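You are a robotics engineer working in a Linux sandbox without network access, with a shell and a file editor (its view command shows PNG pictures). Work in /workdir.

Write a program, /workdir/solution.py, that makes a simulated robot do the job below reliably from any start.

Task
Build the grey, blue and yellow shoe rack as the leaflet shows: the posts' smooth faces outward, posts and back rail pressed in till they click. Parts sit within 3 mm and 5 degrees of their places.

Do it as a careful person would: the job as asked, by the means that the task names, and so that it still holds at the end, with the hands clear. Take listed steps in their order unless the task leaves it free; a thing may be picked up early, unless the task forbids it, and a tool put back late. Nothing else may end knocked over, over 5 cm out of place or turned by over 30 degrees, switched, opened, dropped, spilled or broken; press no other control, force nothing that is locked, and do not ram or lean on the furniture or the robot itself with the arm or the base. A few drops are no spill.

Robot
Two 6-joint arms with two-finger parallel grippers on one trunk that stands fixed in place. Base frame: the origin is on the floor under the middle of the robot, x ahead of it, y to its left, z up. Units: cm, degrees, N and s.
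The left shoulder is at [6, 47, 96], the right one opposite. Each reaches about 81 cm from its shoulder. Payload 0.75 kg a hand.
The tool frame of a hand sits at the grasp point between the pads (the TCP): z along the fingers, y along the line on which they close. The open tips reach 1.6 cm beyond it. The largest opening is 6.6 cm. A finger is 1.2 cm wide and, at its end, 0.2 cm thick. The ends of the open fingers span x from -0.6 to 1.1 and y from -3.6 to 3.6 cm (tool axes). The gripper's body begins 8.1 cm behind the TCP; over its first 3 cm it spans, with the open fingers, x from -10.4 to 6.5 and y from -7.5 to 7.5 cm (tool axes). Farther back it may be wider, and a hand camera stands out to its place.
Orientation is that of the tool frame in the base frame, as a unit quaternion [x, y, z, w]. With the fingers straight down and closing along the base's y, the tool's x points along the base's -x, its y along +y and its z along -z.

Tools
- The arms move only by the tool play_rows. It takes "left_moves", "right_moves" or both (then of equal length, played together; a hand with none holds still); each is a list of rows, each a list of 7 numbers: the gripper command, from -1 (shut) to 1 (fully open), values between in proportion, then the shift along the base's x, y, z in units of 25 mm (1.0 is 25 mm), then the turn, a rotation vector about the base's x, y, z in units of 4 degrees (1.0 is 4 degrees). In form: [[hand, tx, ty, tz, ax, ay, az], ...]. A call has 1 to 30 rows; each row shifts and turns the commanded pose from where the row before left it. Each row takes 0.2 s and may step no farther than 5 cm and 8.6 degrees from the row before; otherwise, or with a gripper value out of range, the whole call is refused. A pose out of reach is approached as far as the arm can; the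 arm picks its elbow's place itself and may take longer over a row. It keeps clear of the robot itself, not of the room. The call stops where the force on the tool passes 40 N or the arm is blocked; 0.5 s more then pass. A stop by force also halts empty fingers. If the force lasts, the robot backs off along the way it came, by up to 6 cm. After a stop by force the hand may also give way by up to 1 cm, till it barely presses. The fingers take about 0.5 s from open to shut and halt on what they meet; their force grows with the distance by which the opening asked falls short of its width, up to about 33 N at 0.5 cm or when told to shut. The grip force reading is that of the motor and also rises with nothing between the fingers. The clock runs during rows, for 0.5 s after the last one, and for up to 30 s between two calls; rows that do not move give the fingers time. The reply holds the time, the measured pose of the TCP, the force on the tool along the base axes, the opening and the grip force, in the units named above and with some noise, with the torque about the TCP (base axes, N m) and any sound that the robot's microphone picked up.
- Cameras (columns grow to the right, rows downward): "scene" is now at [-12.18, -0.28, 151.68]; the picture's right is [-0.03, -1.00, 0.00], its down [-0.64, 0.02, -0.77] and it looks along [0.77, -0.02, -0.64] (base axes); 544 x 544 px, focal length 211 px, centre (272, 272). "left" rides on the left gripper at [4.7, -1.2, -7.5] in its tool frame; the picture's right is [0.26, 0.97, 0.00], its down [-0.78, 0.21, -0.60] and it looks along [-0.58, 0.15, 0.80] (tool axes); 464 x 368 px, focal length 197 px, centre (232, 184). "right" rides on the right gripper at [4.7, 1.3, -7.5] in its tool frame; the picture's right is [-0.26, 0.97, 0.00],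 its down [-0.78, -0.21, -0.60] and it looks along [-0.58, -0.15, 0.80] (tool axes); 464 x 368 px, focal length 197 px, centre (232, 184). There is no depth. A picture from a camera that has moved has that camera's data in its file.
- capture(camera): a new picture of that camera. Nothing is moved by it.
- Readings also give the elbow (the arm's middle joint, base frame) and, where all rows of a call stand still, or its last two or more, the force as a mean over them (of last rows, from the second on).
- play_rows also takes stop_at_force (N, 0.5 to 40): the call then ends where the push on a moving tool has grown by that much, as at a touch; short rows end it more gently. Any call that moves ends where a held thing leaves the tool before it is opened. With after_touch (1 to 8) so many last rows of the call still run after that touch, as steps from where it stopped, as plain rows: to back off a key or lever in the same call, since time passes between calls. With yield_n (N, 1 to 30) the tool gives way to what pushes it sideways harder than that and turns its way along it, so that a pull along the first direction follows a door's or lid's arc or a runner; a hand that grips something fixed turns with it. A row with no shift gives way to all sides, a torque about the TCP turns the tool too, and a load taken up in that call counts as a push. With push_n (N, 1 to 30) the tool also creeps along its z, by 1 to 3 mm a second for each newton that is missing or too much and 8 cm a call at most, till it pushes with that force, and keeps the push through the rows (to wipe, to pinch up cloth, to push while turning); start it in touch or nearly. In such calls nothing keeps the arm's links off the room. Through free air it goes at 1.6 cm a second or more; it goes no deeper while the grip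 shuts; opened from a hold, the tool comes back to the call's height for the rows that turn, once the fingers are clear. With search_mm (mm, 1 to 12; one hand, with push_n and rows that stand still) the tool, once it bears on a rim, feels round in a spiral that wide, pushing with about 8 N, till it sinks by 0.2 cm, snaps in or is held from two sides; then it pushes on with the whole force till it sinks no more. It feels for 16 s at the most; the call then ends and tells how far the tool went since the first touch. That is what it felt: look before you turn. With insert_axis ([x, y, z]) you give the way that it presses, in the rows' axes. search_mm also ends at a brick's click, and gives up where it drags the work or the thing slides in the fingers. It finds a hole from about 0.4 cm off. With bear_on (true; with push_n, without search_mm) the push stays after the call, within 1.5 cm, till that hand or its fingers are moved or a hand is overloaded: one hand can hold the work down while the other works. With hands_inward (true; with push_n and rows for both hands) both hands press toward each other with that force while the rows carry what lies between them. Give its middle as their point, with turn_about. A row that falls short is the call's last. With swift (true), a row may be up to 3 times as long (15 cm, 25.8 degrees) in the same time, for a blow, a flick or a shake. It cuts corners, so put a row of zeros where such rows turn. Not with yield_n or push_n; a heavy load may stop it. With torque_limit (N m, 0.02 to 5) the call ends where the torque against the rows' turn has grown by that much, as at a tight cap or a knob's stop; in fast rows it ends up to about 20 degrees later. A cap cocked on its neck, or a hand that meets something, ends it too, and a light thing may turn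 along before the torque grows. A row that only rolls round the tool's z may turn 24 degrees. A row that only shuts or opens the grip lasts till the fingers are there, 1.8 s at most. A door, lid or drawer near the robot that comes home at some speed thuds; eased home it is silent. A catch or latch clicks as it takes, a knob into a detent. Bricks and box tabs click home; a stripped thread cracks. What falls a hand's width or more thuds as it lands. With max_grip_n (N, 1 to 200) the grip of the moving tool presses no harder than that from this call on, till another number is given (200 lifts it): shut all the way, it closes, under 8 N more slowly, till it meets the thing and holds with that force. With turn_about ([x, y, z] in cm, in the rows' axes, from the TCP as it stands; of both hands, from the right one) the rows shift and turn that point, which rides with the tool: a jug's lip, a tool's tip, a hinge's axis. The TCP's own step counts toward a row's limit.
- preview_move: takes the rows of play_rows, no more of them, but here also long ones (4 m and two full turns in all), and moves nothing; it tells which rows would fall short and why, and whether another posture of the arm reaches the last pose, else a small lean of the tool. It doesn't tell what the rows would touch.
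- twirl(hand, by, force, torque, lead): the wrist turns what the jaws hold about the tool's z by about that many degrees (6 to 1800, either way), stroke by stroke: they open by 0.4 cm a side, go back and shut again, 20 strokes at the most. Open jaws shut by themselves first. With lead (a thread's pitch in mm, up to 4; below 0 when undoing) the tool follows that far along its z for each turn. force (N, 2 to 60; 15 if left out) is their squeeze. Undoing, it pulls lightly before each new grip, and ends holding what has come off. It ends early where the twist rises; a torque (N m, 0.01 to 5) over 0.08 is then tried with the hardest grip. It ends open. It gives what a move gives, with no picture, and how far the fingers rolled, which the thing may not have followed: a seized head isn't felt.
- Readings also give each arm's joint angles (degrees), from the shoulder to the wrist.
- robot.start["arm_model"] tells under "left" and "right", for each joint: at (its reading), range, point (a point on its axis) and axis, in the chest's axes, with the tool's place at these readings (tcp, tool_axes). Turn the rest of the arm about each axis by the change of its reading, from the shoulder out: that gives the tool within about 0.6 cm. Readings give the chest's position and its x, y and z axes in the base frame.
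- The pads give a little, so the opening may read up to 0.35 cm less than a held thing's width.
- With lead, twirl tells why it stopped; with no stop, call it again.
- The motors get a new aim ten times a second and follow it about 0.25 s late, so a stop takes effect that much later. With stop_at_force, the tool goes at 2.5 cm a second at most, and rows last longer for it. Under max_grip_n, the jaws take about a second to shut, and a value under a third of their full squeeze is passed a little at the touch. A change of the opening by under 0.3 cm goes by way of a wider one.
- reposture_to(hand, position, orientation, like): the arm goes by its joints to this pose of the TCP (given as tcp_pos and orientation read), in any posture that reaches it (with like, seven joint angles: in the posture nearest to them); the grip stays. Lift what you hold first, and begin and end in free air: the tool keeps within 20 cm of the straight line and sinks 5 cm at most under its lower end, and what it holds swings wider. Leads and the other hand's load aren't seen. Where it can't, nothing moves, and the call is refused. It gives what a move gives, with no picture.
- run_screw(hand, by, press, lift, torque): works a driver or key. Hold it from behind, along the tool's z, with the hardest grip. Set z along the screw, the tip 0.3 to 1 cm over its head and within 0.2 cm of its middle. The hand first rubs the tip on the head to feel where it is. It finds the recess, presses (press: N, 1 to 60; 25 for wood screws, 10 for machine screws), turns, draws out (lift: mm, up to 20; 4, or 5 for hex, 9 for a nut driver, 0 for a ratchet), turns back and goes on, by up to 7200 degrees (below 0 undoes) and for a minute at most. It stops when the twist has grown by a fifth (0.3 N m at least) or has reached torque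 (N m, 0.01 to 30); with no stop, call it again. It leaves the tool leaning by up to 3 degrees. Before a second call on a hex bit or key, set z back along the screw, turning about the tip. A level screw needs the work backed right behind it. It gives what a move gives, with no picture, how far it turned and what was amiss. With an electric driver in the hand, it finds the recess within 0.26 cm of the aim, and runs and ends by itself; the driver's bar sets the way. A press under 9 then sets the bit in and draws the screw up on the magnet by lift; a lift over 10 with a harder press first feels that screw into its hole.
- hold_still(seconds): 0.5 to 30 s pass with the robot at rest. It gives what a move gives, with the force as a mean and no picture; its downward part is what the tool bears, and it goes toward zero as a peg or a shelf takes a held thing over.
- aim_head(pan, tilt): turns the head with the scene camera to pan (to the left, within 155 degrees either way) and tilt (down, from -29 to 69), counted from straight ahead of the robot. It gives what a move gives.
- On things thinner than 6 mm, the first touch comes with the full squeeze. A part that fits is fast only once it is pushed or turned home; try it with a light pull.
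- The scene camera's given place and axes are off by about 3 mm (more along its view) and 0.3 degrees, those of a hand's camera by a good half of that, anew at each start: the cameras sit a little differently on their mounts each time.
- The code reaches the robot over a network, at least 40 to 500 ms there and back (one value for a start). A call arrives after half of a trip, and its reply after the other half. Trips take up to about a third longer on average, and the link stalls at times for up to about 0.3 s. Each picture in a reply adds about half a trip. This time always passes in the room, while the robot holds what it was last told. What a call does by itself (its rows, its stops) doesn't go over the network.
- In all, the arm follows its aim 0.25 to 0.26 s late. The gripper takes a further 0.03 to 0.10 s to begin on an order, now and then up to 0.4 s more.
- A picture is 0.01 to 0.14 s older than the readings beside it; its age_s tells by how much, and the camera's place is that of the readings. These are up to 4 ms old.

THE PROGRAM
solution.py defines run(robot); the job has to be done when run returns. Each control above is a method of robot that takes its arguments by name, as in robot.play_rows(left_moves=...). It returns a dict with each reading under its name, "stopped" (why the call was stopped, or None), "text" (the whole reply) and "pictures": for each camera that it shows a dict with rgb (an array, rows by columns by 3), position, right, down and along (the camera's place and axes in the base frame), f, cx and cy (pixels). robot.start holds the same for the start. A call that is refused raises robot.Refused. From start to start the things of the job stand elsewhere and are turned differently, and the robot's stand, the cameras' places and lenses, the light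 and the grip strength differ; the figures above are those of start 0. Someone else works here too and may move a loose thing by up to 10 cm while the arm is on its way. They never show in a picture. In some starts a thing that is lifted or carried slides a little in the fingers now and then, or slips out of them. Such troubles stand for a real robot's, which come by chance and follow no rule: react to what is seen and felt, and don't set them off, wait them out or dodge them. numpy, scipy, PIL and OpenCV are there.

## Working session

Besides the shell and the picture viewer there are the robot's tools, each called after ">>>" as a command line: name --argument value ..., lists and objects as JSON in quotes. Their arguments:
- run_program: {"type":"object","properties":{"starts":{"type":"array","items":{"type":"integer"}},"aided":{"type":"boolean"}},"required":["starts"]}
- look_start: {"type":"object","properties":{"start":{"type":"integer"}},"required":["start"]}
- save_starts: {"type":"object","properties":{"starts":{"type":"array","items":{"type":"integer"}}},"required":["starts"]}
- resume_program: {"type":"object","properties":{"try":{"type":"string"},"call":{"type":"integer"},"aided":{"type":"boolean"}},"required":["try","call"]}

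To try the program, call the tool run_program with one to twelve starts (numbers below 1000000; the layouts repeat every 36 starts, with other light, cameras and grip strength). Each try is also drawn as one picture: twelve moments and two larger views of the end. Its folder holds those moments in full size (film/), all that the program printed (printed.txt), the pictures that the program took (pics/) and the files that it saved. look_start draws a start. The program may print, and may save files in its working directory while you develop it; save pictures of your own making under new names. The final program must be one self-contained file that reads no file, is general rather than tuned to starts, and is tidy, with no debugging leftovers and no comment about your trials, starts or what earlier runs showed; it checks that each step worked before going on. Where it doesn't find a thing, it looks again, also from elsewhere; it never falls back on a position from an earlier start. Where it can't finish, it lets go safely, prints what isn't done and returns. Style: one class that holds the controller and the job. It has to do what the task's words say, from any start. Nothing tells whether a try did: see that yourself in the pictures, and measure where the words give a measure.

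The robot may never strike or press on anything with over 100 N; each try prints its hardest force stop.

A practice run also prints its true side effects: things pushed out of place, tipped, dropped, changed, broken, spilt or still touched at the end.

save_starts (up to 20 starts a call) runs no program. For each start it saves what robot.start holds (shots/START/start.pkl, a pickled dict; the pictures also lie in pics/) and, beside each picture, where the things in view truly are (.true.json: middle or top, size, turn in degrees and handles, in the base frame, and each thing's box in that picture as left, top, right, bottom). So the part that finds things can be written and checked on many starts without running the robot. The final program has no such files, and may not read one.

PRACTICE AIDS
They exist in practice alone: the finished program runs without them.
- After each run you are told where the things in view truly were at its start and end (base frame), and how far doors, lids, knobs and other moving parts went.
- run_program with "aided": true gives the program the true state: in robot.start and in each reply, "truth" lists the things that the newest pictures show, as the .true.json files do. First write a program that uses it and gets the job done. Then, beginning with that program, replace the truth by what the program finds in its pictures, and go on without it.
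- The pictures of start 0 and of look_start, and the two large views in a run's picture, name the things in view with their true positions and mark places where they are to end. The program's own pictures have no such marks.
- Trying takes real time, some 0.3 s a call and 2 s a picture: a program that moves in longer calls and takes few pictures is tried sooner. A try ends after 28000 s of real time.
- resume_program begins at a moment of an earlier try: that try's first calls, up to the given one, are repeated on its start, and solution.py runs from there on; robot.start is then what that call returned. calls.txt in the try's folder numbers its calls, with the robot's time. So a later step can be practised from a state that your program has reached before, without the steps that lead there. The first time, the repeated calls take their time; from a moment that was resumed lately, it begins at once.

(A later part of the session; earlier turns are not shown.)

```bash
cd /workdir; cat src/d_kit.py; cat src/h_fit.py
```

```text
# ---------------------------------------------------------------- the kit
# A post has its origin at the foot, on the middle of its smooth face, x outward and z up. A shelf has its origin on
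# the middle of its top, y toward the back. The rail has its origin at the foot of its back, the board on its top.

TABLE = 74.0
WIDE, DEEP, ROUND, THICK = 12.52, 13.02, 2.70, 1.7
POST, PEG, WALL, RAIL = 13.13, 1.46, 0.76, 4.45
LEVELS = POST * np.array([0, 0.012, 0.035, 0.07, 0.11, 0.16, 0.25, 0.45, 0.62, 0.74, 0.82, 0.88, 0.93, 0.965, 0.988, 1])
STANDING = np.array([[1, 0, 0], [0, 0, 1], [0, -1, 0.0]])


def bend(along, depth, radius):
    """Plan of the points that lie so far along, and so deep under, a flat or rounded face."""
    along, depth = np.broadcast_arrays(np.asarray(along, float), depth)
    if not radius:
        return np.stack([-depth, along], -1)
    angle = np.clip(along / radius, -np.pi / 4, np.pi / 4)
    extra, r = along - angle * radius, radius - depth
    return np.stack([r * np.cos(angle) - extra * np.sin(angle) - radius, r * np.sin(angle) + extra * np.cos(angle)], -1)


def face_at(along, radius):
    """Frame on such a face, x outward."""
    return upright(*bend(along, 0.0, radius), 0, np.clip(np.degrees(along / radius), -45, 45) if radius else 0)


def level(T, plan, z=0.0):
    return apply(T, np.column_stack([plan, np.full(len(plan), z)]))


def oblong(T, half, near, far):
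    return level(T, [(-near, -half), (-near, half), (-far, half), (-far, -half)])


def corner_site(side, back=DEEP):
    cut = ROUND * (1 - np.sqrt(0.5))
    return upright(side * (WIDE - cut), back - cut, 0, 90 - 45 * side)


def side_site(side):
    return upright(side * WIDE, -5.51, 0, 90 - 90 * side)


def post_shape(radius, widths, peg, tabs):
    rings = []
    for z, width in zip(LEVELS, widths):
        arc = np.linspace(-1, 1, 7) * min(radius * np.pi / 4, width - 0.05) if radius else []
        along = np.r_[-width, arc, width]
        rings.append(level(np.eye(4), np.vstack([bend(along, 0.0, radius), bend(along, WALL, radius)[::-1]]), z))
    pegs = [prism(oblong(face_at(s, radius), 0.555, 0.28, 0.65)[:, :2], -PEG, 0) for s in (-peg, peg)]
    return mesh([loft(rings), *pegs,
                 *[prism(oblong(face_at(s, radius), 0.56, 0.25, 0.63)[:, :2], POST, 14.44) for s in tabs]])


def shelf_shape():
    def ring(inset, z):
        corner = level(corner_site(1), bend(np.linspace(-1, 1, 7) * ROUND * np.pi / 4, inset, ROUND), z)
        return np.vstack([corner, (corner * (-1, 1, 1))[::-1], corner * (-1, -1, 1), (corner * (1, -1, 1))[::-1]])
    holes = [oblong(site, 0.63, 0.24, 0.75) for side in (1, -1) for s in (1, -1)
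             for site in (corner_site(side) @ face_at(2.16 * s, ROUND), side_site(side) @ face_at(1.55 * s, 0))]
    return mesh([loft([ring(-0.08, -THICK), ring(-0.08, -0.3), ring(0.0, 0)])], holes)


def rail_shape():
    def ring(z):
        along = np.r_[-3.03, np.linspace(-1, 1, 7) * ROUND * np.pi / 4]
        outer, inner = (level(corner_site(1, 0), bend(along, depth, ROUND), z) for depth in (0.0, WALL))
        return np.vstack([outer, (outer * (-1, 1, 1))[::-1], inner * (-1, 1, 1), inner[::-1]])
    pegs = [prism(oblong(corner_site(side, 0) @ face_at(2.17 * s, ROUND), 0.555, 0.28, 0.65)[:, :2], -PEG, 0)
            for side in (1, -1) for s in (1, -1)]
    return mesh([loft([ring(0), ring(RAIL)]), *pegs])


def corner_solid(T, spans):
    """A rounded wall from rows (half its length, from z, to z)."""
    solids = [boxes((-WALL - 0.05, 0, -0.85, 0.85, spans[0][1], spans[-1][2]), T)]
    for s in (1, -1):
        solids += [boxes((-WALL, 0, -1.0 * s, (width - 1.8) * s, z0, z1), T @ face_at(1.8 * s, ROUND))
                   for width, z0, z1 in spans]
    return joined(solids)


def board_blocks():
    holders = [(x - 3.58, x + 3.58, y - 2.98, y + 2.98, 0, 1.67) for x in (-10.5, 0.5)
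               for y in (21.9, 30.9, -21.07, -30.07)]
    bars = [(-11, 3, *sorted((y + 0.96 * s, y + 2.13 * s)), 0, 4.96) for y in (40.5, -40.5) for s in (1, -1)]
    return [(-17, 17, -44, 44, -0.75, 0), *holders, *bars, (7.78, 8.53, -39.7, -13.8, 0, 0.46),
            (12.3, 13.06, -39.7, -13.8, 0, 2.48)]


# Where the board's holders take the parts.
HOLDERS = {
    **{f'{colour} corner post {k + 1}': upright(x + 0.35, -21.85 - 9 * k, 1.71, -45)
       for colour, x in (('grey', -10.5), ('blue', 0.5)) for k in (0, 1)},
    **{f'{colour} side post {k + 1}': upright(x, 21 + 9 * k, 1.71, -90)
       for colour, x in (('grey', -10.5), ('blue', 0.5)) for k in (0, 1)},
    'blue shelf': frame((-4, 41.35, 13.1), STANDING), 'yellow shelf': frame((-4, -39.65, 13.1), STANDING),
    'yellow rail': upright(12.0, -26.5, 1.47, -90)}

KINDS = {
    'side post': Rec(
        shape=post_shape(0, [3.29, 3.29, 2.64, 2.18, 1.91, 1.63, 1.55, 1.51, 1.56, 1.71, 1.99, 2.35, 2.78, 3.22,
                             3.78, 3.78], 1.54, (-3.09, 0, 3.09)),
        solid=boxes([(-WALL, 0, -w, w, z0, z1)
                     for w, z0, z1 in ((2.1, -PEG, 11), (3.2, 0, 0.8), (2.7, 11, 12.3), (3.7, 12.3, 14.44))])),
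    'corner post': Rec(
        shape=post_shape(ROUND, [3.05, 3.05, 2.64, 2.31, 2.14, 2.02, 1.97, 1.97, 1.99, 2.05, 2.14, 2.31, 2.62, 3.07,
                                 3.7, 3.7], 2.175, (0,)),
        solid=joined([corner_solid(np.eye(4), ((2.9, -PEG, 0.8), (2.05, 0.8, 11.7), (3.5, 11.7, POST))),
                      boxes((-WALL, 0, -0.6, 0.6, POST, 14.44))])),
    'shelf': Rec(shape=shelf_shape(),
                 solid=boxes([(-12.6, 12.6, -11.6, 11.6, -THICK, 0), (-11.1, 11.1, -13.1, 13.1, -THICK, 0)])),
    'rail': Rec(shape=rail_shape(), solid=joined([boxes((-10.2, 10.2, -WALL, 0, 0, RAIL)),
                                                  *[corner_solid(corner_site(side, 0), ((3.0, -PEG, RAIL),))
                                                    for side in (1, -1)]])),
    'board': Rec(shape=mesh([block(*bounds) for bounds in board_blocks()]), solid=boxes(board_blocks())),
}


def grip_set(rows):
    """Grips, each both ways up, from rows (point, way of the fingers, closing line, width, costs to hold and press)."""
    rows = [(frame(point, np.column_stack([np.cross(s * closing, way), s * closing, way])), *rest)
            for point, way, closing, *rest in rows for s in (1, -1)]
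    return Rec(**dict(zip(('T', 'width', 'hold', 'press'), map(np.array, zip(*rows)))))


def leaning(pitch, toward):
    """The way straight down, swung by pitch degrees toward a level direction."""
    return np.sin(np.radians(pitch)) * toward - np.cos(np.radians(pitch)) * EZ


def side_post_grips():
    rows = [((-0.4, 0, 11.8), -EZ, EX, 0.8, 0, 0)]
    for s in (1, -1):
        rows += [((-0.4, 0, 11.8), leaning(s * pitch, EY), EX, 0.8, pitch / 60, pitch / 40) for pitch in (15, 30, 45)]
        rows += [((-0.4, 1.6 * s, 12.2), leaning(-s * pitch, EY), EX, 0.8, 0.2 + pitch / 90, 0.3 + pitch / 60)
                 for pitch in (20, 40, 55, 70, 90)]
        rows += [((-0.4, y * s, 12.8), leaning(-s * pitch, EY), EX, 0.8, 1.0, 1.6)
                 for y, pitch in ((0.8, 56), (2.4, 44), (2.4, 50))]
        for z in (2.8, 5.2, 8.0):
            rows += [((-0.38, 0, z), leaning(s * pitch, EY), EX, 0.8, 0.2, 0.8) for pitch in (35, 50, 70, 90, 110, 130)]
        for z in (4.0, 6.8):
            rows += [((-0.38, 0, z), leaning(s * pitch, EX), EY, 3.8, 9, 20) for pitch in (45, 60, 75, 90, 110, 130)]
            for pitch in (65, 90, 115):
                way = leaning(s * pitch, EX)
                rows.append(((-0.38 + 0.45 * s, 0, z) - (1.6 + 0.6 * abs(way[2])) * way, way, EY, 3.8, 9, 20))
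    return grip_set(rows)


def corner_post_grips():
    rows = [((-0.4, 0, 12.5), leaning(pitch, EY), EX, 0.8, abs(pitch) / 60, abs(pitch) / 40) for pitch in (-10, 0, 10)]
    for s in (1, -1):
        for z in (2.8, 5.2, 8.0):
            rows += [((-0.63, 0.3 * s, z), leaning(s * pitch, EY), EX, 1.3, 0.6, 1.2)
                     for pitch in (60, 75, 90, 110, 130)]
        # The wall near one edge, and the flat wings at the head.
        for along, z, pitches, width, hold in ((1.0, 3.0, (50, 70, 90, 110, 130), 1.0, 1.2),
                                               (1.0, 9.0, (50, 70, 90, 110, 130), 1.0, 1.2),
                                               (2.9, 12.5, (0, 25, 50, 70, 90, 115), 0.8, 1.4)):
            face = face_at(along * s, ROUND)
            for pitch in pitches:
                way = leaning(-s * pitch, face[:3, 1])
                rows.append((apply(face, (-0.45, 0, z)) - 0.7 * way, way, face[:3, 0], width, hold, 13))
        for z in (3.2, 6.0, 8.8):
            rows += [((-0.8, 0, z), leaning(s * pitch, EX), EY, 3.6, 0.6, 1.3) for pitch in (45, 60, 75, 90, 110, 130)]
            for pitch in (50, 70, 90, 110, 130):
                way = leaning(s * pitch, EX)
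                rows.append(((0.05 if s > 0 else -1.75, 0, z) - 1.6 * way - 0.6 * s * abs(way[2]) * EX, way, EY, 3.6,
                             1.0 + abs(pitch - 90) / 60, 6))
    return grip_set(rows)


def shelf_grips():
    rows = []
    for k in range(4):
        T = upright(0, 0, -THICK / 2, 90 * k)
        out, half = (WIDE, DEEP) if k % 2 == 0 else (DEEP, WIDE)
        for along in (-9.5, -5.0, -1.5, 1.5, 5.0, 9.5):
            for swing in (-45, -22, 0, 22, 45):
                if along * swing >= 0 or abs(along) < 9:
                    rows.append((apply(T, (out - 1.6, along, 0)), T[:3, :3] @ rot((0, 0, swing)) @ -EX, EZ, THICK,
                                 abs(along) / 12 + abs(swing) / 90, abs(along) / 12 + abs(swing) / 90))
    return grip_set(rows)


def rail_grips():
    rows = []
    for x in (-7.5, -4, 0, 4, 7.5):
        for pitch in (-60, -45, -30, -15, 0, 15, 30, 45, 60, 150, 180, 210):
            rows.append(((x, -WALL / 2, 2.7 if pitch < 90 else 1.8), leaning(pitch, EX), EY, 0.8,
                         abs(x) / 10 + min(abs(pitch), 60) / 120, abs(x) / 3 + abs(pitch) / 60))
    rows += [((x, -WALL / 2, 4.3), leaning(pitch, EX), EY, 0.8, 1.5, 2 + abs(x) / 3) for x in (-5, 0, 5)
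             for pitch in (-20, 0, 20)]
    for s in (1, -1):
        # The turned-in ends, and the wall from edge to edge.
        for pitch in (-60, -40, -20, 0, 20, 40, 60, 90, 120, 140, 160, 180):
            way = leaning(pitch, EY)
            rows.append(((s * (WIDE - WALL / 2), -2.75, RAIL / 2) - (0.5 + 0.6 * abs(way[2])) * way, way, EX,
                         0.8, 1.6, 9))
        for x in (-6.5, 0, 6.5):
            for pitch in (-35, 0, 35):
                way = rot((0, 0, pitch)) @ (s * EY)
                rows.append(((x, 0.05 if s > 0 else -1.6, RAIL / 2) - (1.6 + 0.6 * abs(way[0])) * way, way, EZ, RAIL,
                             3.0 if s > 0 else 1.4, 9))
    return grip_set(rows)


KINDS['side post'].grips, KINDS['corner post'].grips = side_post_grips(), corner_post_grips()
KINDS['shelf'].grips, KINDS['rail'].grips = shelf_grips(), rail_grips()
OPENING, BACK = 2.2, 4.5


def backed(T, distance):
    return T @ frame((0, 0, -distance))


@cache
def hand_spheres(hand, width):
    bar_corners = [(x, y, -8.9, 0.8) for x in (-1.5, 1.5) for y in (-6.7, 6.7)]
    return np.vstack([beads(hand_solid(hand, width)), bar_corners])


def opening_for(width):
    return min(round(width + OPENING, 1), 6.6)


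@cache
def closing_spheres(hand, width):
    """The open hand, and its fingertips as they close on that width."""
    shut = hand_spheres(hand, max(width, 0.0))
    return np.vstack([hand_spheres(hand, opening_for(width)), shut[shut[:, 2] > 0.4]])


def room_beside(grips, T, width):
    """How far the open hand keeps, in each of the grips, from another hand that holds the part at T."""
    return clearance(grips.swept, grips.radii, carried(T, hand_solid('right', opening_for(width))), 2.0).min(1)


def hand_points(tools, widths):
    """Spheres of the open hand on its way to each of the tool poses: their places and radii."""
    spheres = np.array([hand_spheres('left', opening_for(width)) for width in widths])
    return np.stack([apply(backed(tools, back), spheres[..., :3]) for back in (0, 2, BACK)], 1), spheres[:, None, :, 3]


@cache
def grips_of(kind):
    """The grips of a kind in which the open hand keeps off the part, and which pairs leave room for both hands."""
    grips = KINDS[kind].grips
    grips = select(grips, clearance(*hand_points(grips.T, grips.width), KINDS[kind].solid).min(1) > 0.15)
    swept, grips.radii = hand_points(grips.T, grips.width)
    grips.swept = swept[:, ::2]
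    room = np.array([room_beside(grips, T, width) for T, width in zip(grips.T, grips.width)])
    grips.apart = np.minimum(room, room.T)
    return grips


def scoops():
    """Picks of a lying shelf: at a slant and wide open, with one finger just under an edge."""
    for (k, T), up, slant, back in product(enumerate(grips_of('shelf').T), (1, -1), range(10, 46, 7), (0, 0.6, 1.2)):
        out = np.trunc(T[:3, 3] / 10.5)
        if out @ T[:3, 2] < -0.9:
            corner = T[:3, 3] + 1.6 * out - up * THICK / 2 * EZ
            tool = moved(moved(backed(T, back), 2.05 * up * EZ), turn=up * slant * np.cross(out, EZ), about=corner)
            yield k, tool, 4.4, slant / 20 + 2.5 * back


def slanted(kind, daring):
    """Picks of a part that may be met at a slant round its long axis, since it rolls straight as the fingers shut.
    Daring ones are also swung and shifted along the pads."""
    grips, axis, rng = grips_of(kind), KINDS[kind].spine[:3, 2], np.random.default_rng(0)
    most = {'shelf': 0, 'rail': 58}.get(kind, 36)
    for slant in np.linspace(-most, most, 41 if daring else 2 * round(most / 12) + 1):
        slants = slant * (np.abs(grips.T[:, :3, 1] @ axis) < 0.5)
        along, swing, twist, aside, back = daring * rng.uniform((-1.2, -14, -9, -0.6, 0), (1.2, 14, 9, 0.6, 0.45),
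                                                                (len(slants), 5)).T
        along *= np.abs(grips.T[:, :3, 1] @ axis) < 0.3
        tools = np.array([moved(T @ moved(np.eye(4), (0, y, -b), (0, s, t), 0.8 * EZ), a * axis, angle * axis,
                                apply(T, 0.8 * EZ))
                          for T, angle, a, s, t, y, b in zip(grips.T, slants, along, swing, twist, aside, back)])
        room = clearance(*hand_points(tools, grips.width), KINDS[kind].solid).min(1)
        clear = (room > 0.15) & (daring | (slants == slant))
        cost = (slants / 24) ** 2 + 0.3 * np.abs(along) + 2 * back + (twist / 9) ** 2 + 2 * aside ** 2
        yield from ((k, tools[k], grips.width[k], cost[k]) for k in np.flatnonzero(clear))


@cache
def picks_of(kind, daring):
    """Tool poses for taking a resting part, each with the grip that comes of it, the width to allow for, and a cost."""
    picks = scoops() if kind == 'shelf' and daring else slanted(kind, daring)
    return Rec(**dict(zip(('grip', 'T', 'width', 'cost'), map(np.array, zip(*picks)))))


def entry_of(kind, way, lean):
    """How a part goes into its holes: it leans and is drawn along the way, with the tip of a peg lowest."""
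    pegs = KINDS[kind].shape.V[KINDS[kind].shape.V[:, 2] < -1]
    lowest = pegs @ lean > (pegs @ lean).max() - 0.02
    return Rec(way=unit(way), turn=np.cross(EZ, lean), tip=pegs[lowest].mean(0))


def leant(entry, height):
    """Pose against its place of a part about to enter, with the tip at that height over the shelf."""
    return moved(np.eye(4), (PEG + height) * EZ - LEAD * entry.way, entry.turn, entry.tip)


LEAD = 0.4
KINDS['corner post'].entries = [entry_of('corner post', (-1, 0, 0), (-12, 0, 0))]
KINDS['side post'].entries = [entry_of('side post', (-1, s, 0), (-10, 9 * s, 0)) for s in (1, -1)]
KINDS['rail'].entries = [entry_of('rail', (s, -1, 0), (3 * s, -10, 0)) for s in (1, -1)]
for name in ('corner post', 'side post'):
    KINDS[name].telling = [(-0.5, y, z) for y in (-1.6, 1.6) for z in (0.3, 0.3, 2, 2, 5, 9)]
    KINDS[name].spine, KINDS[name].length = frame((-0.6, 0, 6.6)), 14.0
    KINDS[name].face = Rec(points=np.array(list(product([-0.05], (-0.5, 0, 0.5), np.arange(2.0, 11.5, 0.4)))),
                           through=(0.05 - WALL) * EX, step=0.35 * EZ)
KINDS['shelf'].face = Rec(points=np.array(list(product(np.arange(-9, 9.1, 0.4), range(-8, 9, 4), [0]))),
                          through=-THICK * EZ, step=0.7 * EX)
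KINDS['rail'].spine, KINDS['rail'].length = frame((0, -0.6, 2.2), rot((0, 90, 0))), 23.0
KINDS['shelf'].spine = np.eye(4)
KINDS['rail'].telling = [(x, y, z) for x, y in ((-12, -3), (-9, 0), (9, 0), (12, -3)) for z in (0.3, 3)]

    # ------------------------------------------------------------ fitting parts

    def watch_held(self, part, below, points, final):
        """With the free hand look at a held part and the shelf below it; keep off its way to the final pose."""
        arm = part.parent
        keep_off = [whole_arm(arm.name, T, arm.width, 1.2) for T in (arm.T, final @ inv(part.T))]
        self.watch(other(arm.name), [below, part], points, keep_off)

    def push(self, hand, T, force, step):
        """Go toward a pose while pressing down. Tells whether a click was heard."""
        self.slide(hand, T, step, push_n=force, insert_axis=[0, 0, -1])
        return 'snap' in (self.reply.get('heard') or '')

    def draw_in(self, part, place, entry):
        """Draw a leaning part over the shelf till a peg drops in, then right it and press. Tells whether it clicked."""
        arm, way, hole = part.parent, place[:3, :3] @ entry.way, apply(place, entry.tip + PEG * EZ)
        tip = lambda: apply(self.pose(part), entry.tip)
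        landing = min(tip()[2], hole[2] + 0.1)
        for _ in range(5):
            rest = (hole + 0.8 * way - tip()) * (1, 1, 0)
            if self.push(arm.name, moved(arm.T, rest * min(1, 0.5 / norm(rest))), 3, 0.1):
                return True
            self.log('  stroke', place[:3, :3].T @ (tip() - hole))
            if tip()[2] < landing - 0.3 or rest @ way < 0.35:
                break
        if tip()[2] > landing - 0.15:
            return False
        # If it doesn't click where the hand has got to, it has swung in the fingers: go back over the holes.
        for force, back in ((3, 0), (4, 1)):
            pivot = np.r_[tip()[:2], hole[2]]
            righted = moved(arm.T, 0.05 * way + back * (hole - pivot), gap(self.pose(part), place)[1], pivot)
            if self.push(arm.name, righted, force, 0.35 - 0.2 * back) or self.push(arm.name, arm.T, 2 * force, 1):
                return True
            self.log('  upright', place[:3, :3].T @ (tip() - hole))
            if not hole[2] - PEG - 0.3 < tip()[2] < hole[2] - 0.5:
                break
        return False

    def check_reach(self, part, poses):
        """Make sure that the hand can still give a part the poses, as it now sits in the fingers."""
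        if slack(joints_for(self.holder(part), np.array(poses) @ inv(part.T))).min() < -2.5:
            self.blame(part, part.grip, 1)
            raise Trouble(f'the {part.name} does not reach its place in this grip')

    def check_face(self, post):
        """A side post's outline is the same both ways round; make sure that its ribs won't face outward."""
        if post.face < -0.3:
            self.hold_at(post, post.T @ upright(-WALL, 0, 0, 180))
            raise Trouble(f'the {post.name} is the wrong way round')

    def press_in(self, part, below, site, entry):
        """Land a held part, leaning, just short of its holes and draw it in; try again till it clicks."""
        arm = part.parent
        hand, eye, bias = arm.name, other(arm.name), np.zeros(3)
        place = lambda: self.pose(below) @ site
        aim = lambda height: frame(-bias) @ place() @ leant(entry, height) @ inv(part.T)
        watch = lambda: self.watch_held(part, below, apply(place(), KINDS[part.kind].telling), place())
        self.park(eye)
        self.travel(hand, aim(2.0))
        self.unsettle(part, 0.7)
        watch()
        for attempt in range(6):
            self.check_reach(part, [place(), place() @ leant(entry, 0)])
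            self.slide(hand, aim(0.9))
            if attempt % 3 == 0:
                watch()
            else:
                self.confirm(eye, below, part)
            self.check_face(part)
            self.settle(hand, aim(0.4), 0.15, 2, apply(part.T, entry.tip))
            self.slide(hand, aim(-0.15), 0.2)
            miss = (apply(self.pose(part), entry.tip) - apply(place() @ leant(entry, 0), entry.tip)) * (1, 1, 0)
            self.log('landed', attempt, place()[:3, :3].T @ miss)
            bias = bias + 0.5 * miss
            if norm(miss) < 0.35:
                if self.draw_in(part, place(), entry):
                    return
                self.unsettle(below, 0.8)
                self.slide(hand, moved(arm.T, (place()[2, 3] + 0.9 - apply(self.pose(part), entry.tip)[2]) * EZ), 0.5)
                self.unsettle(part, 0.7)
                self.confirm(eye, below, part)
        self.blame(part, part.grip, 2)
        raise Trouble(f'the {part.name} does not go in')

    def goals_at(self, part, place):
        """The poses that a hand must be able to give a part, for each way of fitting it at a place."""
        if part.kind == 'shelf':
            return [[place, frame(3 * EZ) @ place]]
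        return [[place, place @ leant(entry, 0.5)] for entry in KINDS[part.kind].entries]

    def placing_cost(self, part, place):
        """What the best grip for fitting a part at a place costs."""
        grips = grips_of(part.kind)
        return min((grips.press + self.tool_costs(hand, part, goal, grips.T, grips.width)).min()
                   for hand in SIDES for goal in self.goals_at(part, place))

    def bring_in_reach(self, part, below, site):
        """Slide the rack a little, if no good grip could fit a part at a site where it stands."""
        if self.placing_cost(part, self.pose(below) @ site) < 5:
            return
        kept, now, costs = self.base.T, self.pose(self.base), {}
        spheres = beads(self.base.solid)
        around = joined(self.solids([*SIDES, *(thing.name for thing in self.rack())]).values())
        for x, y in product((-3, -1.5, 0, 1.5, 3), repeat=2):
            self.base.T = inv(self.board.T) @ moved(now, (x, y, 0))
            room = clearance(apply(self.pose(self.base), spheres[:, :3])[None] + 0.5 * EZ, spheres[:, 3], around)[0]
            if (x or y) and room > 0.1 and self.base.T[0, 3] > -5.5:
                costs[x, y, 0] = self.placing_cost(part, self.pose(below) @ site) + 0.2 * np.hypot(x, y)
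        self.base.T = kept
        shifts = [np.array(shift) for shift in sorted(costs, key=costs.get) if costs[shift] < 6]
        if shifts:
            self.drag(self.base, apply(self.pose(below), [(0, 0, 0), (0, 4, 0), (4, 0, 0), (-4, 0, 0)]), shifts, 8)

    def clear_rack(self, wanted):
        """Put away what is held but not wanted. With empty hands, look again at loose parts that may have moved,
        and take off the rack any lying on it."""
        for arm in self.arms.values():
            if arm.held and arm.held not in wanted:
                self.set_aside(arm.held)
        for part in self.loose_parts():
            if not any(arm.held for arm in self.arms.values()):
                hand = min(SIDES, key=lambda hand: norm(shoulder(hand) - self.centre(part)))
                if part.suspect:
                    part.suspect = False
                    self.park(other(hand))
                    self.watch(hand, [part], apply(self.pose(part), part.shape.V[::9]))
                if self.overlap(part, self.top_shelf(), (-0.5, -1.5)) > 2:
                    self.set_aside(part)

    def mount(self, parts, sites, below):
        """Click one of some like parts in at one of the free sites of a shelf: whichever is in hand, or easiest."""
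        self.clear_rack(parts)
        parts = [part for part in parts if self.holder(part)] or [part for part in parts if not part.fitted]
        parts = [part for part in parts if not self.lying_on(part)] or parts
        sites = [site for site in sites if not any(thing.parent is below and norm(gap(thing.T, site)[0]) < 2
                                                   for thing in self.rack())]
        for most in (0, 3):
            choices = [(self.plan_grips(part, self.goals_at(part, self.pose(below) @ site), most=most), part, site)
                       for part in parts for site in sites]
            choices = [choice for choice in choices if choice[0]]
            if choices:
                break
        _, part, site = min(choices, key=lambda choice: choice[0].cost, default=(None, parts[0], sites[0]))
        self.bring_in_reach(part, below, site)
        goals = self.goals_at(part, self.pose(below) @ site)
        hand = self.fetch(part, goals)
        self.press_in(part, below, site, KINDS[part.kind].entries[self.goal_costs(part, goals).argmin()])
        self.put(part, below, site, spread((0.05, 0.05, 0.02), (0.1, 0.1, 0.2 if part.kind == 'rail' else 1)))
        part.fitted = True
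        self.let_go(hand)
        self.unsettle(below, 1)
        self.confirm(other(hand), below)

    def lay_shelf(self, shelf, below):
        """Rest a shelf on the posts' tabs and circle it about till it drops over them. If one side stays up,
        that side goes down first in the next attempt."""
        place = lambda x, y, z: self.pose(below) @ frame((x, y, POST + THICK + z))
        tabs = np.array([(11.4, 11.9, 0), (-11.4, 11.9, 0), (12.1, -5.5, 0), (-12.1, -5.5, 0)])
        misfit = lambda: apply(inv(place(0, 0, 0)) @ self.pose(shelf), tabs) - tabs
        seated = lambda play: np.all(np.abs(misfit()) < (play, play, 0.45))
        self.clear_rack([shelf])
        self.bring_in_reach(shelf, below, frame((0, 0, POST + THICK)))
        hand = self.fetch(shelf, self.goals_at(shelf, place(0, 0, 0)))
        eye, lean = other(hand), np.zeros(3)
        watch = lambda: self.watch_held(shelf, below, apply(place(0, 0, -1), tabs), place(0, 0, 0))

        def aim(x, y, z, share=1):
            return place(x, y, z + 0.2 * share * norm(lean)) @ frame(rotation=rot(share * lean)) @ inv(shelf.T)

        self.park(eye)
        self.travel(hand, aim(0, 0, 4))
        if shelf.face < 0:
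            shelf.known = False
            raise Trouble(f'the {shelf.name} has fallen and may be the wrong way round')
        self.unsettle(shelf, 1)
        watch()
        for attempt in range(6):
            self.check_reach(shelf, [place(0, 0, 0), place(0, 0, 1.3)])
            self.settle(hand, aim(0, 0, 2.3), 0.15, 2, shelf.T[:3, 3])
            self.unsettle(shelf, 0.3)
            watch()
            self.settle(hand, aim(0, 0, 1.8), 0.15, 2, shelf.T[:3, 3])
            self.slide(hand, aim(0, 0, 1.2), 0.2)
            steps = np.linspace(0, np.pi, 28)[1:]
            for shares in ([np.ones(27), np.linspace(1, 0, 27)] if lean.any() else [np.zeros(27)]):
                spiral = [aim(r * np.cos(6 * a), r * np.sin(6 * a), 0, share)
                          for a, r, share in zip(steps, 0.55 * np.sqrt(np.abs(np.sin(steps))), shares)]
                rise = self.arms[hand].T[2, 3] - aim(0, 0, 0, shares[0])[2, 3]
                path = joints_for(hand, frame(min(rise, 1.2) * EZ) @ spiral)
                self.follow(hand, path, push_n=2, insert_axis=[0, 0, -1])
            self.unsettle(shelf, 0.6)
            self.unsettle(below, 1.2)
            self.confirm(eye, shelf)
            self.log('spiral', lean, misfit()[:, 2], (inv(place(0, 0, 0)) @ self.pose(shelf))[:2, 3])
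            # Once it is down all round it must not be lifted again, or the level below may come along.
            if seated(np.inf):
                break
            high = tabs[misfit()[:, 2].argmax()] + (0, (0, -12, 12)[attempt % 3], 0)
            lean = 2.2 * np.cross(EZ, unit(high)) * (misfit()[:, 2].min() < 0.8)
            self.lift(hand, 2.6 - misfit()[:, 2].min())
        else:
            raise Trouble(f'the {shelf.name} does not drop over the tabs')
        self.attach(shelf, below)
        self.let_go(hand)
        self.loosen(shelf, spread(0.2, 0.7))
        self.unsettle(below, 0.5)
        self.look(eye, below, shelf)
        self.log('released', misfit()[:, 2], (inv(place(0, 0, 0)) @ self.pose(shelf))[:2, 3])
        for _ in range(3):
            if not seated(0.5):
                self.loosen(shelf, spread(0.4, 1.5))
                self.unsettle(below, 1)
                self.watch(eye, [below, shelf], apply(place(0, 0, -3), tabs))
                self.log('again', misfit()[:, 2], (inv(place(0, 0, 0)) @ self.pose(shelf))[:2, 3])
        if not seated(0.8):
            raise Trouble(f'the {shelf.name} has not stayed in its place')
        self.put(shelf, below, frame((0, 0, POST + THICK)), spread((0.08, 0.08, 0.03), (0.1, 0.1, 0.3)))
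        shelf.fitted = True
```

```bash
cd /workdir; cp runs/049_start1061/solution.py solution.py; cp solution.py dev/keep_final_049.py; cat src/k_base.py
```

```text
    # ------------------------------------------------------------ placing the grey shelf

    def base_course(self):
        """Poses by way of which the grey shelf gets to where both arms can build on it; none if it is there already."""
        now, on_board = self.pose(self.base), self.board.T
        home = on_board @ upright(-4, np.clip(-on_board[1, 3], -3, 3), THICK, 90)
        turn, course = gap(now, home)[1], [now]
        if norm(turn) > 11:
            # Only midway between the holders do its corners pass them.
            pivot = apply(on_board, (-4 - np.clip(on_board[0, 3] - 49, 0, 4), 0.3, THICK))
            centred = frame(pivot, now[:3, :3])
            course += [centred] * int(np.any(np.abs(pivot - now[:3, 3]) > (2.5, 1.3, 1)))
            course += [moved(centred, turn=turn * k) for k in np.linspace(0, 1, int(norm(turn) / 15) + 2)[1:]]
        return course[1:] + [home] * int(norm(gap(course[-1], home)[0]) > 2)

    def in_the_way(self):
        """The loose parts that the grey shelf would meet on its course, or that the rack would make hard to get at."""
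        poses = [self.pose(self.base), *self.base_course()]
        slabs = [carried(between(A, B, k), self.base.solid) for A, B in zip(poses, poses[1:]) for k in (0, 0.3, 0.7, 1)]
        found = []
        for thing in self.loose_parts():
            if norm(gap(inv(self.board.T) @ self.pose(thing), HOLDERS[thing.name])[0]) > 1.5:
                spheres = beads(carried(self.pose(thing), thing.solid))
                room = lambda solid: clearance(spheres[None, :, :3], spheres[:, 3], solid, 6)[0]
                met = slabs and room(joined(slabs)) < 1.2
                shut_in = thing.colour != 'grey' and room(carried(poses[-1], self.base.solid)) < 5
                if met or shut_in or self.holder(thing):
                    found.append(thing)
        return sorted(found, key=lambda thing: not self.holder(thing))

    def set_aside(self, thing):
        """Lay a loose part down on the bare table beyond the board's right end, where it is easy to take again."""
        count, spine, spheres = 1500, KINDS[thing.kind].spine[:3, :3], beads(thing.solid, 0.55)
        faces = spin(2, 180 * self.rng.integers(2, size=count) + (90 if thing.kind == 'rail' else 0))
        resting = spin(2, self.rng.uniform(0, 360, count)) @ rot((0, 90, 0)) @ faces
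        # It may be let go a little askew, and settles by itself.
        askew = self.rng.normal(size=(count, 2))
        spots = apply(self.board.T, self.rng.uniform((-8, -74, 0), (16, -52, 0), (count, 3)))
        resting, poses = (frame(spots, R @ spine.T) @ frame(-thing.middle)
                          for R in (resting, resting @ spin(2, 20 * askew[:, 0]) @ spin(0, 8 * askew[:, 1])))
        for T in (resting, poses):
            T[:, 2, 3] += TABLE - apply(T, thing.shape.V)[..., 2].min(1)
        others = joined(self.solids([thing.name, *SIDES]).values())
        free = np.flatnonzero(clearance(apply(poses, spheres[:, :3]), spheres[:, 3], others, 5) > 4.5)
        hand = self.fetch(thing, [[frame(1.5 * EZ) @ T] for T in resting[free[:16]]])
        tools, riders = poses[free] @ inv(thing.T), self.riders(hand)
        rise = TABLE - (apply(tools, riders[:, :3])[..., 2] - riders[:, 3]).min(1)
        tools[:, 2, 3] += np.clip(rise, 0, 1.5)
        cost = self.tool_costs(hand, thing, [frame(0.5 * EZ), frame(4 * EZ)], tools,
                               np.full(len(free), grips_of(thing.kind).width[thing.grip]))
        cost += norm(askew[free]) + rise
        cost = {k: cost[k] + self.pick_costs(hand, thing, 0, resting[free[k]])[0].min() for k in np.argsort(cost)[:20]}
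        k = min(cost, key=cost.get)
        if not np.isfinite(cost[k]):
            raise Trouble(f'there is no spot for the {thing.name}')
        self.travel(hand, frame(4 * EZ) @ tools[k])
        self.approach(hand, frame(0.3 * EZ) @ tools[k], 10, 0.5)
        self.rest(thing, resting[free[k]], spread(0.5, 6))
        self.let_go(hand)
        self.confirm(hand, thing)

    def fingertips(self, hand, count=400, lean=45):
        """Random poses of the shut hand, tips down and its lowest point at the origin; and its spheres in each."""
        R = Rotation.from_rotvec(self.rng.uniform(-lean, lean, (count, 3)) * (1, 1, 0), degrees=True).as_matrix()
        R, spheres = R @ DOWNWARD @ spin(2, self.rng.uniform(0, 360, count)), hand_spheres(hand, 0.0)
        points, radii = apply(frame(rotation=R), spheres[:, :3]), spheres[:, 3]
        lowest = (points[..., 2] - radii).argmin(1)
        tips = points[np.arange(count), lowest] - np.outer(radii[lowest], EZ)
        points = points - tips[:, None]
        keep = (points[..., 2] - radii)[:, spheres[:, 2] < -3].min(1) > 1.8
        return frame(-tips, R)[keep], points[keep], radii

    def drag(self, thing, points, shifts, force=4):
        """Press the shut fingertips on one of some points on top of a resting thing, and draw it along by the first
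        of the shifts that can be made."""
        T = self.pose(thing)
        for (count, lean, give), shift in product(((400, 45, 0), (4000, 70, 0.5)), shifts):
            way, choices = [frame(step) @ T for step in (3 * EZ, 0.4 * EZ, shift + 0.4 * EZ, shift + 3 * EZ)], []
            for hand in (hand for hand in SIDES if not self.arms[hand].held):
                tools = (frame(np.array(points)[:, None]) @ self.fingertips(hand, count, lean)[0]).reshape(-1, 4, 4)
                cost = self.tool_costs(hand, thing, way, inv(T) @ tools, np.full(len(tools), -OPENING), give)
                cost += 3 * (1 + tools[:, 2, 2])
                cost += 0.15 * norm(np.cross(backed(tools, -1.6)[:, :3, 3] - self.centre(thing), unit(shift)))
                choices.append((cost.min(), hand, inv(T) @ tools[cost.argmin()]))
            cost, hand, tool = min(choices, key=lambda choice: choice[0])
            if np.isfinite(cost):
                break
        else:
            raise Trouble(f'the {thing.name} lies where no hand can move it')
        self.log('drag', hand, thing.name, shift, (T @ tool)[:3, 2])
        self.park(other(hand))
        self.shape_hand(hand, 0)
        self.travel(hand, frame(3 * EZ) @ T @ tool)
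        self.confirm(hand, thing)
        self.approach(hand, frame(0.3 * EZ) @ self.pose(thing) @ tool, 12, 0.7)
        self.push(hand, self.arms[hand].T, force, 1)
        start = self.arms[hand].T
        self.push(hand, moved(start, shift), force, 0.6)
        gone = gap(start, self.arms[hand].T)[0] * (0.85, 0.85, 0)
        self.rest(thing, moved(self.pose(thing), gone), spread(0.03, 0.03))
        self.lift(hand, 6)
        self.unsettle(thing, 3)
        self.confirm(hand, thing)
        self.log('dragged', *gap(T, self.pose(thing)))

    def coax(self, thing):
        """Drag a part that can't be gripped where it lies toward where it can."""
        T, spheres = self.pose(thing), beads(thing.solid, 0.38)
        points, solid = apply(T, spheres[:, :3]), self.obstacles([thing.name, *SIDES])
        room = lambda shift: clearance((points + shift + 0.4 * EZ)[None], spheres[:, 3], solid)[0]
        shifts = [length * rot((0, 0, angle)) @ EX for length in (4, 8, 12) for angle in range(0, 360, 30)]
        least = min(room(0), 0.2) - 0.15
        shifts = [shift for shift in shifts if all(room(k * shift) > least for k in (0.2, 0.4, 0.7, 1))]
        costs = [min(self.pick_costs(hand, thing, 1, frame(shift) @ T)[0].min() for hand in SIDES) + norm(shift) / 6
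                 for shift in shifts]
        tops = [points[np.argmax(points[:, 2] - 3 * norm((points - spot)[:, :2]))] + 0.38 * EZ
                for spot in apply(T @ KINDS[thing.kind].spine, np.outer((-5, -2.5, 0, 2.5, 5), EZ))]
        self.drag(thing, tops, [shifts[k] for k in np.argsort(costs) if np.isfinite(costs[k])])

    def bearings(self, poses, edge, offsets):
        """For each hand, tool poses by which the shut fingertips come to bear on opposite edges of the grey shelf,
        go with it through the poses and leave it; None if the arms can't."""
        options = {}
        for hand, k, along in zip(SIDES, (edge, edge + 2), offsets):
            side, (tools, points, radii) = upright(0, 0, 0, 90 * k), self.fingertips(hand)
            above = np.maximum(points[..., 2] + 0.55 - THICK, 0)
            out = np.where(above < radii, np.sqrt(np.abs(radii ** 2 - above ** 2)) - points[..., 0], -np.inf).max(1)
            places = np.outer((DEEP if k % 2 else WIDE) + out - 0.45, EX) + (0, along, 0.55 - THICK)
            tools = side @ frame(places) @ tools
            beside = lambda pose, rise: pose @ frame(1.5 * side[:3, 0] + rise * EZ)
            way = [beside(poses[0], 4), beside(poses[0], 0), *poses, beside(poses[-1], 0), beside(poses[-1], 4)]
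            cost = self.tool_costs(hand, self.base, way, tools, np.full(len(tools), -OPENING))
            cost += 3 * (1 + tools[:, 2, 2])
            options[hand] = [np.array(way) @ tools[i] for i in np.argsort(cost)[:8] if np.isfinite(cost[i])]
            if not options[hand]:
                return None
        for i, k in sorted(np.ndindex(len(options['left']), len(options['right'])), key=sum):
            left, right = options['left'][i], options['right'][k]
            if all(room_for('left', joints_for('left', A[None]), hand_spheres('left', 0.0),
                            whole_arm('right', B, 0.0))[0] > 2 for A, B in zip(left, right)):
                return {'left': left, 'right': right}
        return None

    def turn_base(self, ends):
        """Turn the grey shelf between the fingertips of both hands, to the first of the poses that they can reach."""
        now = self.pose(self.base)
        for end in ends:
            shift, turn = gap(now, end)
            poses = [moved(now, shift * min(3 * k, 1), turn * k) for k in np.linspace(0, 1, 7)]
            offsets = np.sign(turn[2]) * np.array([(6.5, 6.5), (3.5, 3.5), (9, 9), (0, 9), (9, 0)])
            ways = next(filter(None, (self.bearings(poses, edge, pair) for pair in offsets for edge in range(4))), None)
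            if ways:
                break
        else:
            raise Trouble('the grey shelf cannot be taken between the hands')
        self.log('shove', shift, turn[2], {hand: (way[2][:3, 3], way[2][:3, 2]) for hand, way in ways.items()})
        self.park('right')
        for hand, way in ways.items():
            self.shape_hand(hand, 0)
            self.travel(hand, way[0])
        for hand in ways:
            self.confirm(hand, self.base)
        if norm(gap(now, self.pose(self.base))[0]) > 1.5:
            return
        ways = {hand: self.pose(self.base) @ inv(now) @ way for hand, way in ways.items()}
        for hand, way in ways.items():
            self.settle(hand, way[0], tries=1)
            self.approach(hand, way[1], 12, 1)
            self.settle(hand, way[1], 0.2, 1)
        counts, rows = [3] + [int(norm(turn) / 18) + 1] * 6 + [2, 3], {}
        for hand, way in ways.items():
            path = [between(A, B, (k + 1) / count) for A, B, count in zip(way[1:], way[2:], counts)
                    for k in range(count)]
            rows[hand] = self.rows_along(hand, joints_for(hand, np.array(path)))
        longest = max(map(len, rows.values()))
        stopped = self.play({hand: some + some[-1:] * (longest - len(some)) for hand, some in rows.items()})
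        self.rest(self.base, between(now, end, 0.5 if stopped else 1),
                  spread((1.2, 1.2, 0.03), (0.03, 0.03, 15 if stopped else 6)))
        self.confirm('scene', self.base)
        self.unsettle(self.base, 1)
        self.confirm('left', self.base)
        self.log('shoved', *gap(end, self.pose(self.base)), stopped)

    def place_base(self):
        """Clear the way for the grey shelf, and slide and turn it to where the rack can be built."""
        for thing in self.in_the_way():
            if self.holder(thing) or self.can_pick(thing, 3, self.pose(thing)):
                self.set_aside(thing)
        for _ in range(14):
            now, course = self.pose(self.base), self.base_course()
            if not course:
                self.base.fitted = True
                return
            shift, turn = gap(now, course[0])
            if norm(turn) < 1 or len(course) == 1 and norm(shift) > 2:
                self.drag(self.base, [now[:3, 3] + k * unit(shift) * (1, 1, 0) for k in (0, 4)],
                          [k * shift * (1, 1, 0) for k in (1, 0.5)])
            else:
                self.turn_base([pose for pose in course[4::-1] if norm(gap(course[0], pose)[0]) < 0.1])
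        raise Trouble('the grey shelf does not get to its place')

    # ------------------------------------------------------------ the job as a whole

    def inspect(self, part):
        """Find out how a part sits in the fingers: it may have slid, swung between the pads, or rolled."""
        arm, unsure = part.parent, part.kind == 'shelf' and part.face < 0
        rolls = range(0, 360, 45) if abs(arm.width - part.width) > 0.5 else (-30, 0, 30)
        part.known, part.width = True, arm.width
        views = [self.view_of(other(arm.name), self.centre(part), 23) for _ in range(3)]
        views.append(self.anchor(self.snap(arm.name)))
        poses = [moved(self.pose(part), turn=swing * arm.T[:3, 1], about=arm.T[:3, 3]) for swing in range(-60, 61, 15)]
        if part.kind == 'shelf':
            best = max((self.fit(views, part, T, spread(1.5, 6)) for T in poses), key=lambda fit: fit.support)
            best = self.either_way_up(views, part, best.T) if unsure else best
        else:
            spines = [T @ KINDS[part.kind].spine for T in [self.pose(part), *poses]]
            best = self.turned_fits(views, part, spines, (0,), rolls)[0]
        self.log('inspect', best.support, *gap(self.pose(part), best.T))
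        if best.support > 0.5:
            self.hold_at(part, inv(arm.T) @ best.T)
            part.face -= unsure and not best.sure

    def recover(self):
        """After a mishap get the hands clear, and find again whatever was lost."""
        for hand, arm in self.arms.items():
            solid = self.obstacles([hand, arm.held and arm.held.name])
            if room_for(hand, arm.q[None], self.riders(hand), solid)[0] < 1.5:
                if arm.held:
                    self.lift(hand, 3)
                else:
                    self.let_go(hand)
        for hand, arm in self.arms.items():
            if not arm.held:
                self.park(hand)
        self.follow_board(self.snap('scene'))
        self.unsettle(self.base, 1)
        self.unsettle(self.board, 1)
        if not self.base.known:
            self.find_base(self.snap('scene'))
        for thing in self.things.values():
            if not thing.known and self.holder(thing):
                self.inspect(thing)
            elif not thing.known:
                self.unseen = TABLE + (26 if thing.kind == 'shelf' else 12)
                try:
                    (self.find_shelf if thing.kind == 'shelf' else self.find)(thing, [self.anchor(self.snap('scene'))])
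                finally:
                    self.unseen = TABLE

    def persist(self, step, done, recover=True):
        """Take a step till it is done, recovering from what goes wrong on the way."""
        mishaps, shaken = 0, False
        while shaken or not done():
            try:
                if shaken:
                    self.recover()
                    shaken = False
                else:
                    step()
            except (Trouble, self.robot.Refused) as trouble:
                self.log('TROUBLE', trouble)
                mishaps, shaken = mishaps + 1, recover
                if mishaps >= 10:
                    raise Trouble(str(trouble)) from trouble
                print(f'Trying again, since {trouble}.')

    def build(self):
        """Build the rack in the leaflet's order."""
        self.persist(self.place_base, lambda: self.base.fitted)
        below = self.base
        for colour, above in (('grey', 'blue shelf'), ('blue', 'yellow shelf')):
            for kind, site in (('corner post', corner_site), ('side post', side_site)):
                posts = [self.things[f'{colour} {kind} {k}'] for k in (1, 2)]
                self.persist(lambda: self.mount(posts, [site(1), site(-1)], below),
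                             lambda: all(post.fitted for post in posts))
            shelf = self.things[above]
            self.persist(lambda: self.lay_shelf(shelf, below), lambda: shelf.fitted)
            below = shelf
        rail = self.things['yellow rail']
        self.persist(lambda: self.mount([rail], [frame((0, DEEP, 0))], below), lambda: rail.fitted)

    def review(self):
        """Look at the finished rack from both sides. Gives the parts that aren't seen to be in their places."""
        parts = self.rack()
        points, seen = np.array([self.centre(part) for part in parts]), set()
        self.stand_clear()
        for near, hand in product((34, 48), SIDES):
            with suppress(Trouble, self.robot.Refused):
                before = unit(points.mean(0) - self.arms[hand].T[:3, 3])
                self.travel(hand, self.viewpoint(hand, points, [], near, 0.7 * before, steep=0.25))
                seen |= {s.body for s, *_ in self.look(hand, *parts) if s.count >= 15 and s.support >= 0.5}
        return [part.name for part in parts if part not in seen]

    def stand_clear(self):
        """Put down whatever is still held, and take the hands away."""
        for hand, arm in self.arms.items():
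            for step in (lambda: arm.held and arm.held.kind != 'shelf' and self.set_aside(arm.held),
                         lambda: arm.held and self.lower(hand), lambda: self.park(hand)):
                with suppress(Trouble, self.robot.Refused):
                    step()

    def lower(self, hand):
        """Lower what a hand holds onto whatever is below it, and let go."""
        arm = self.arms[hand]
        part, spheres, solid = arm.held, self.riders(hand), self.obstacles([hand, arm.held.name])
        drops = np.arange(0, 60, 0.5)
        room = room_for(hand, joints_for(hand, frame(np.outer(-drops, EZ)) @ arm.T), spheres, solid)
        self.approach(hand, moved(arm.T, -drops[np.argmax(room < 0.1)] * EZ), 10)
        self.attach(part, self.board)
        self.let_go(hand)

    def work(self):
        """Do the job, or as much of it as can be done."""
        try:
            self.persist(self.survey, lambda: self.unseen == TABLE, recover=False)
            self.build()
        except Trouble as trouble:
            left = [thing.name for thing in self.things.values() if not thing.fitted and thing is not self.board]
            print(f'Not finished, since {trouble}. Not in place: {", ".join(left)}.')
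        else:
            unsure = self.review()
            print(f'The rack is built, but these are not seen in place: {", ".join(unsure)}.' if unsure
                  else 'The rack is built.')
        self.stand_clear()
```

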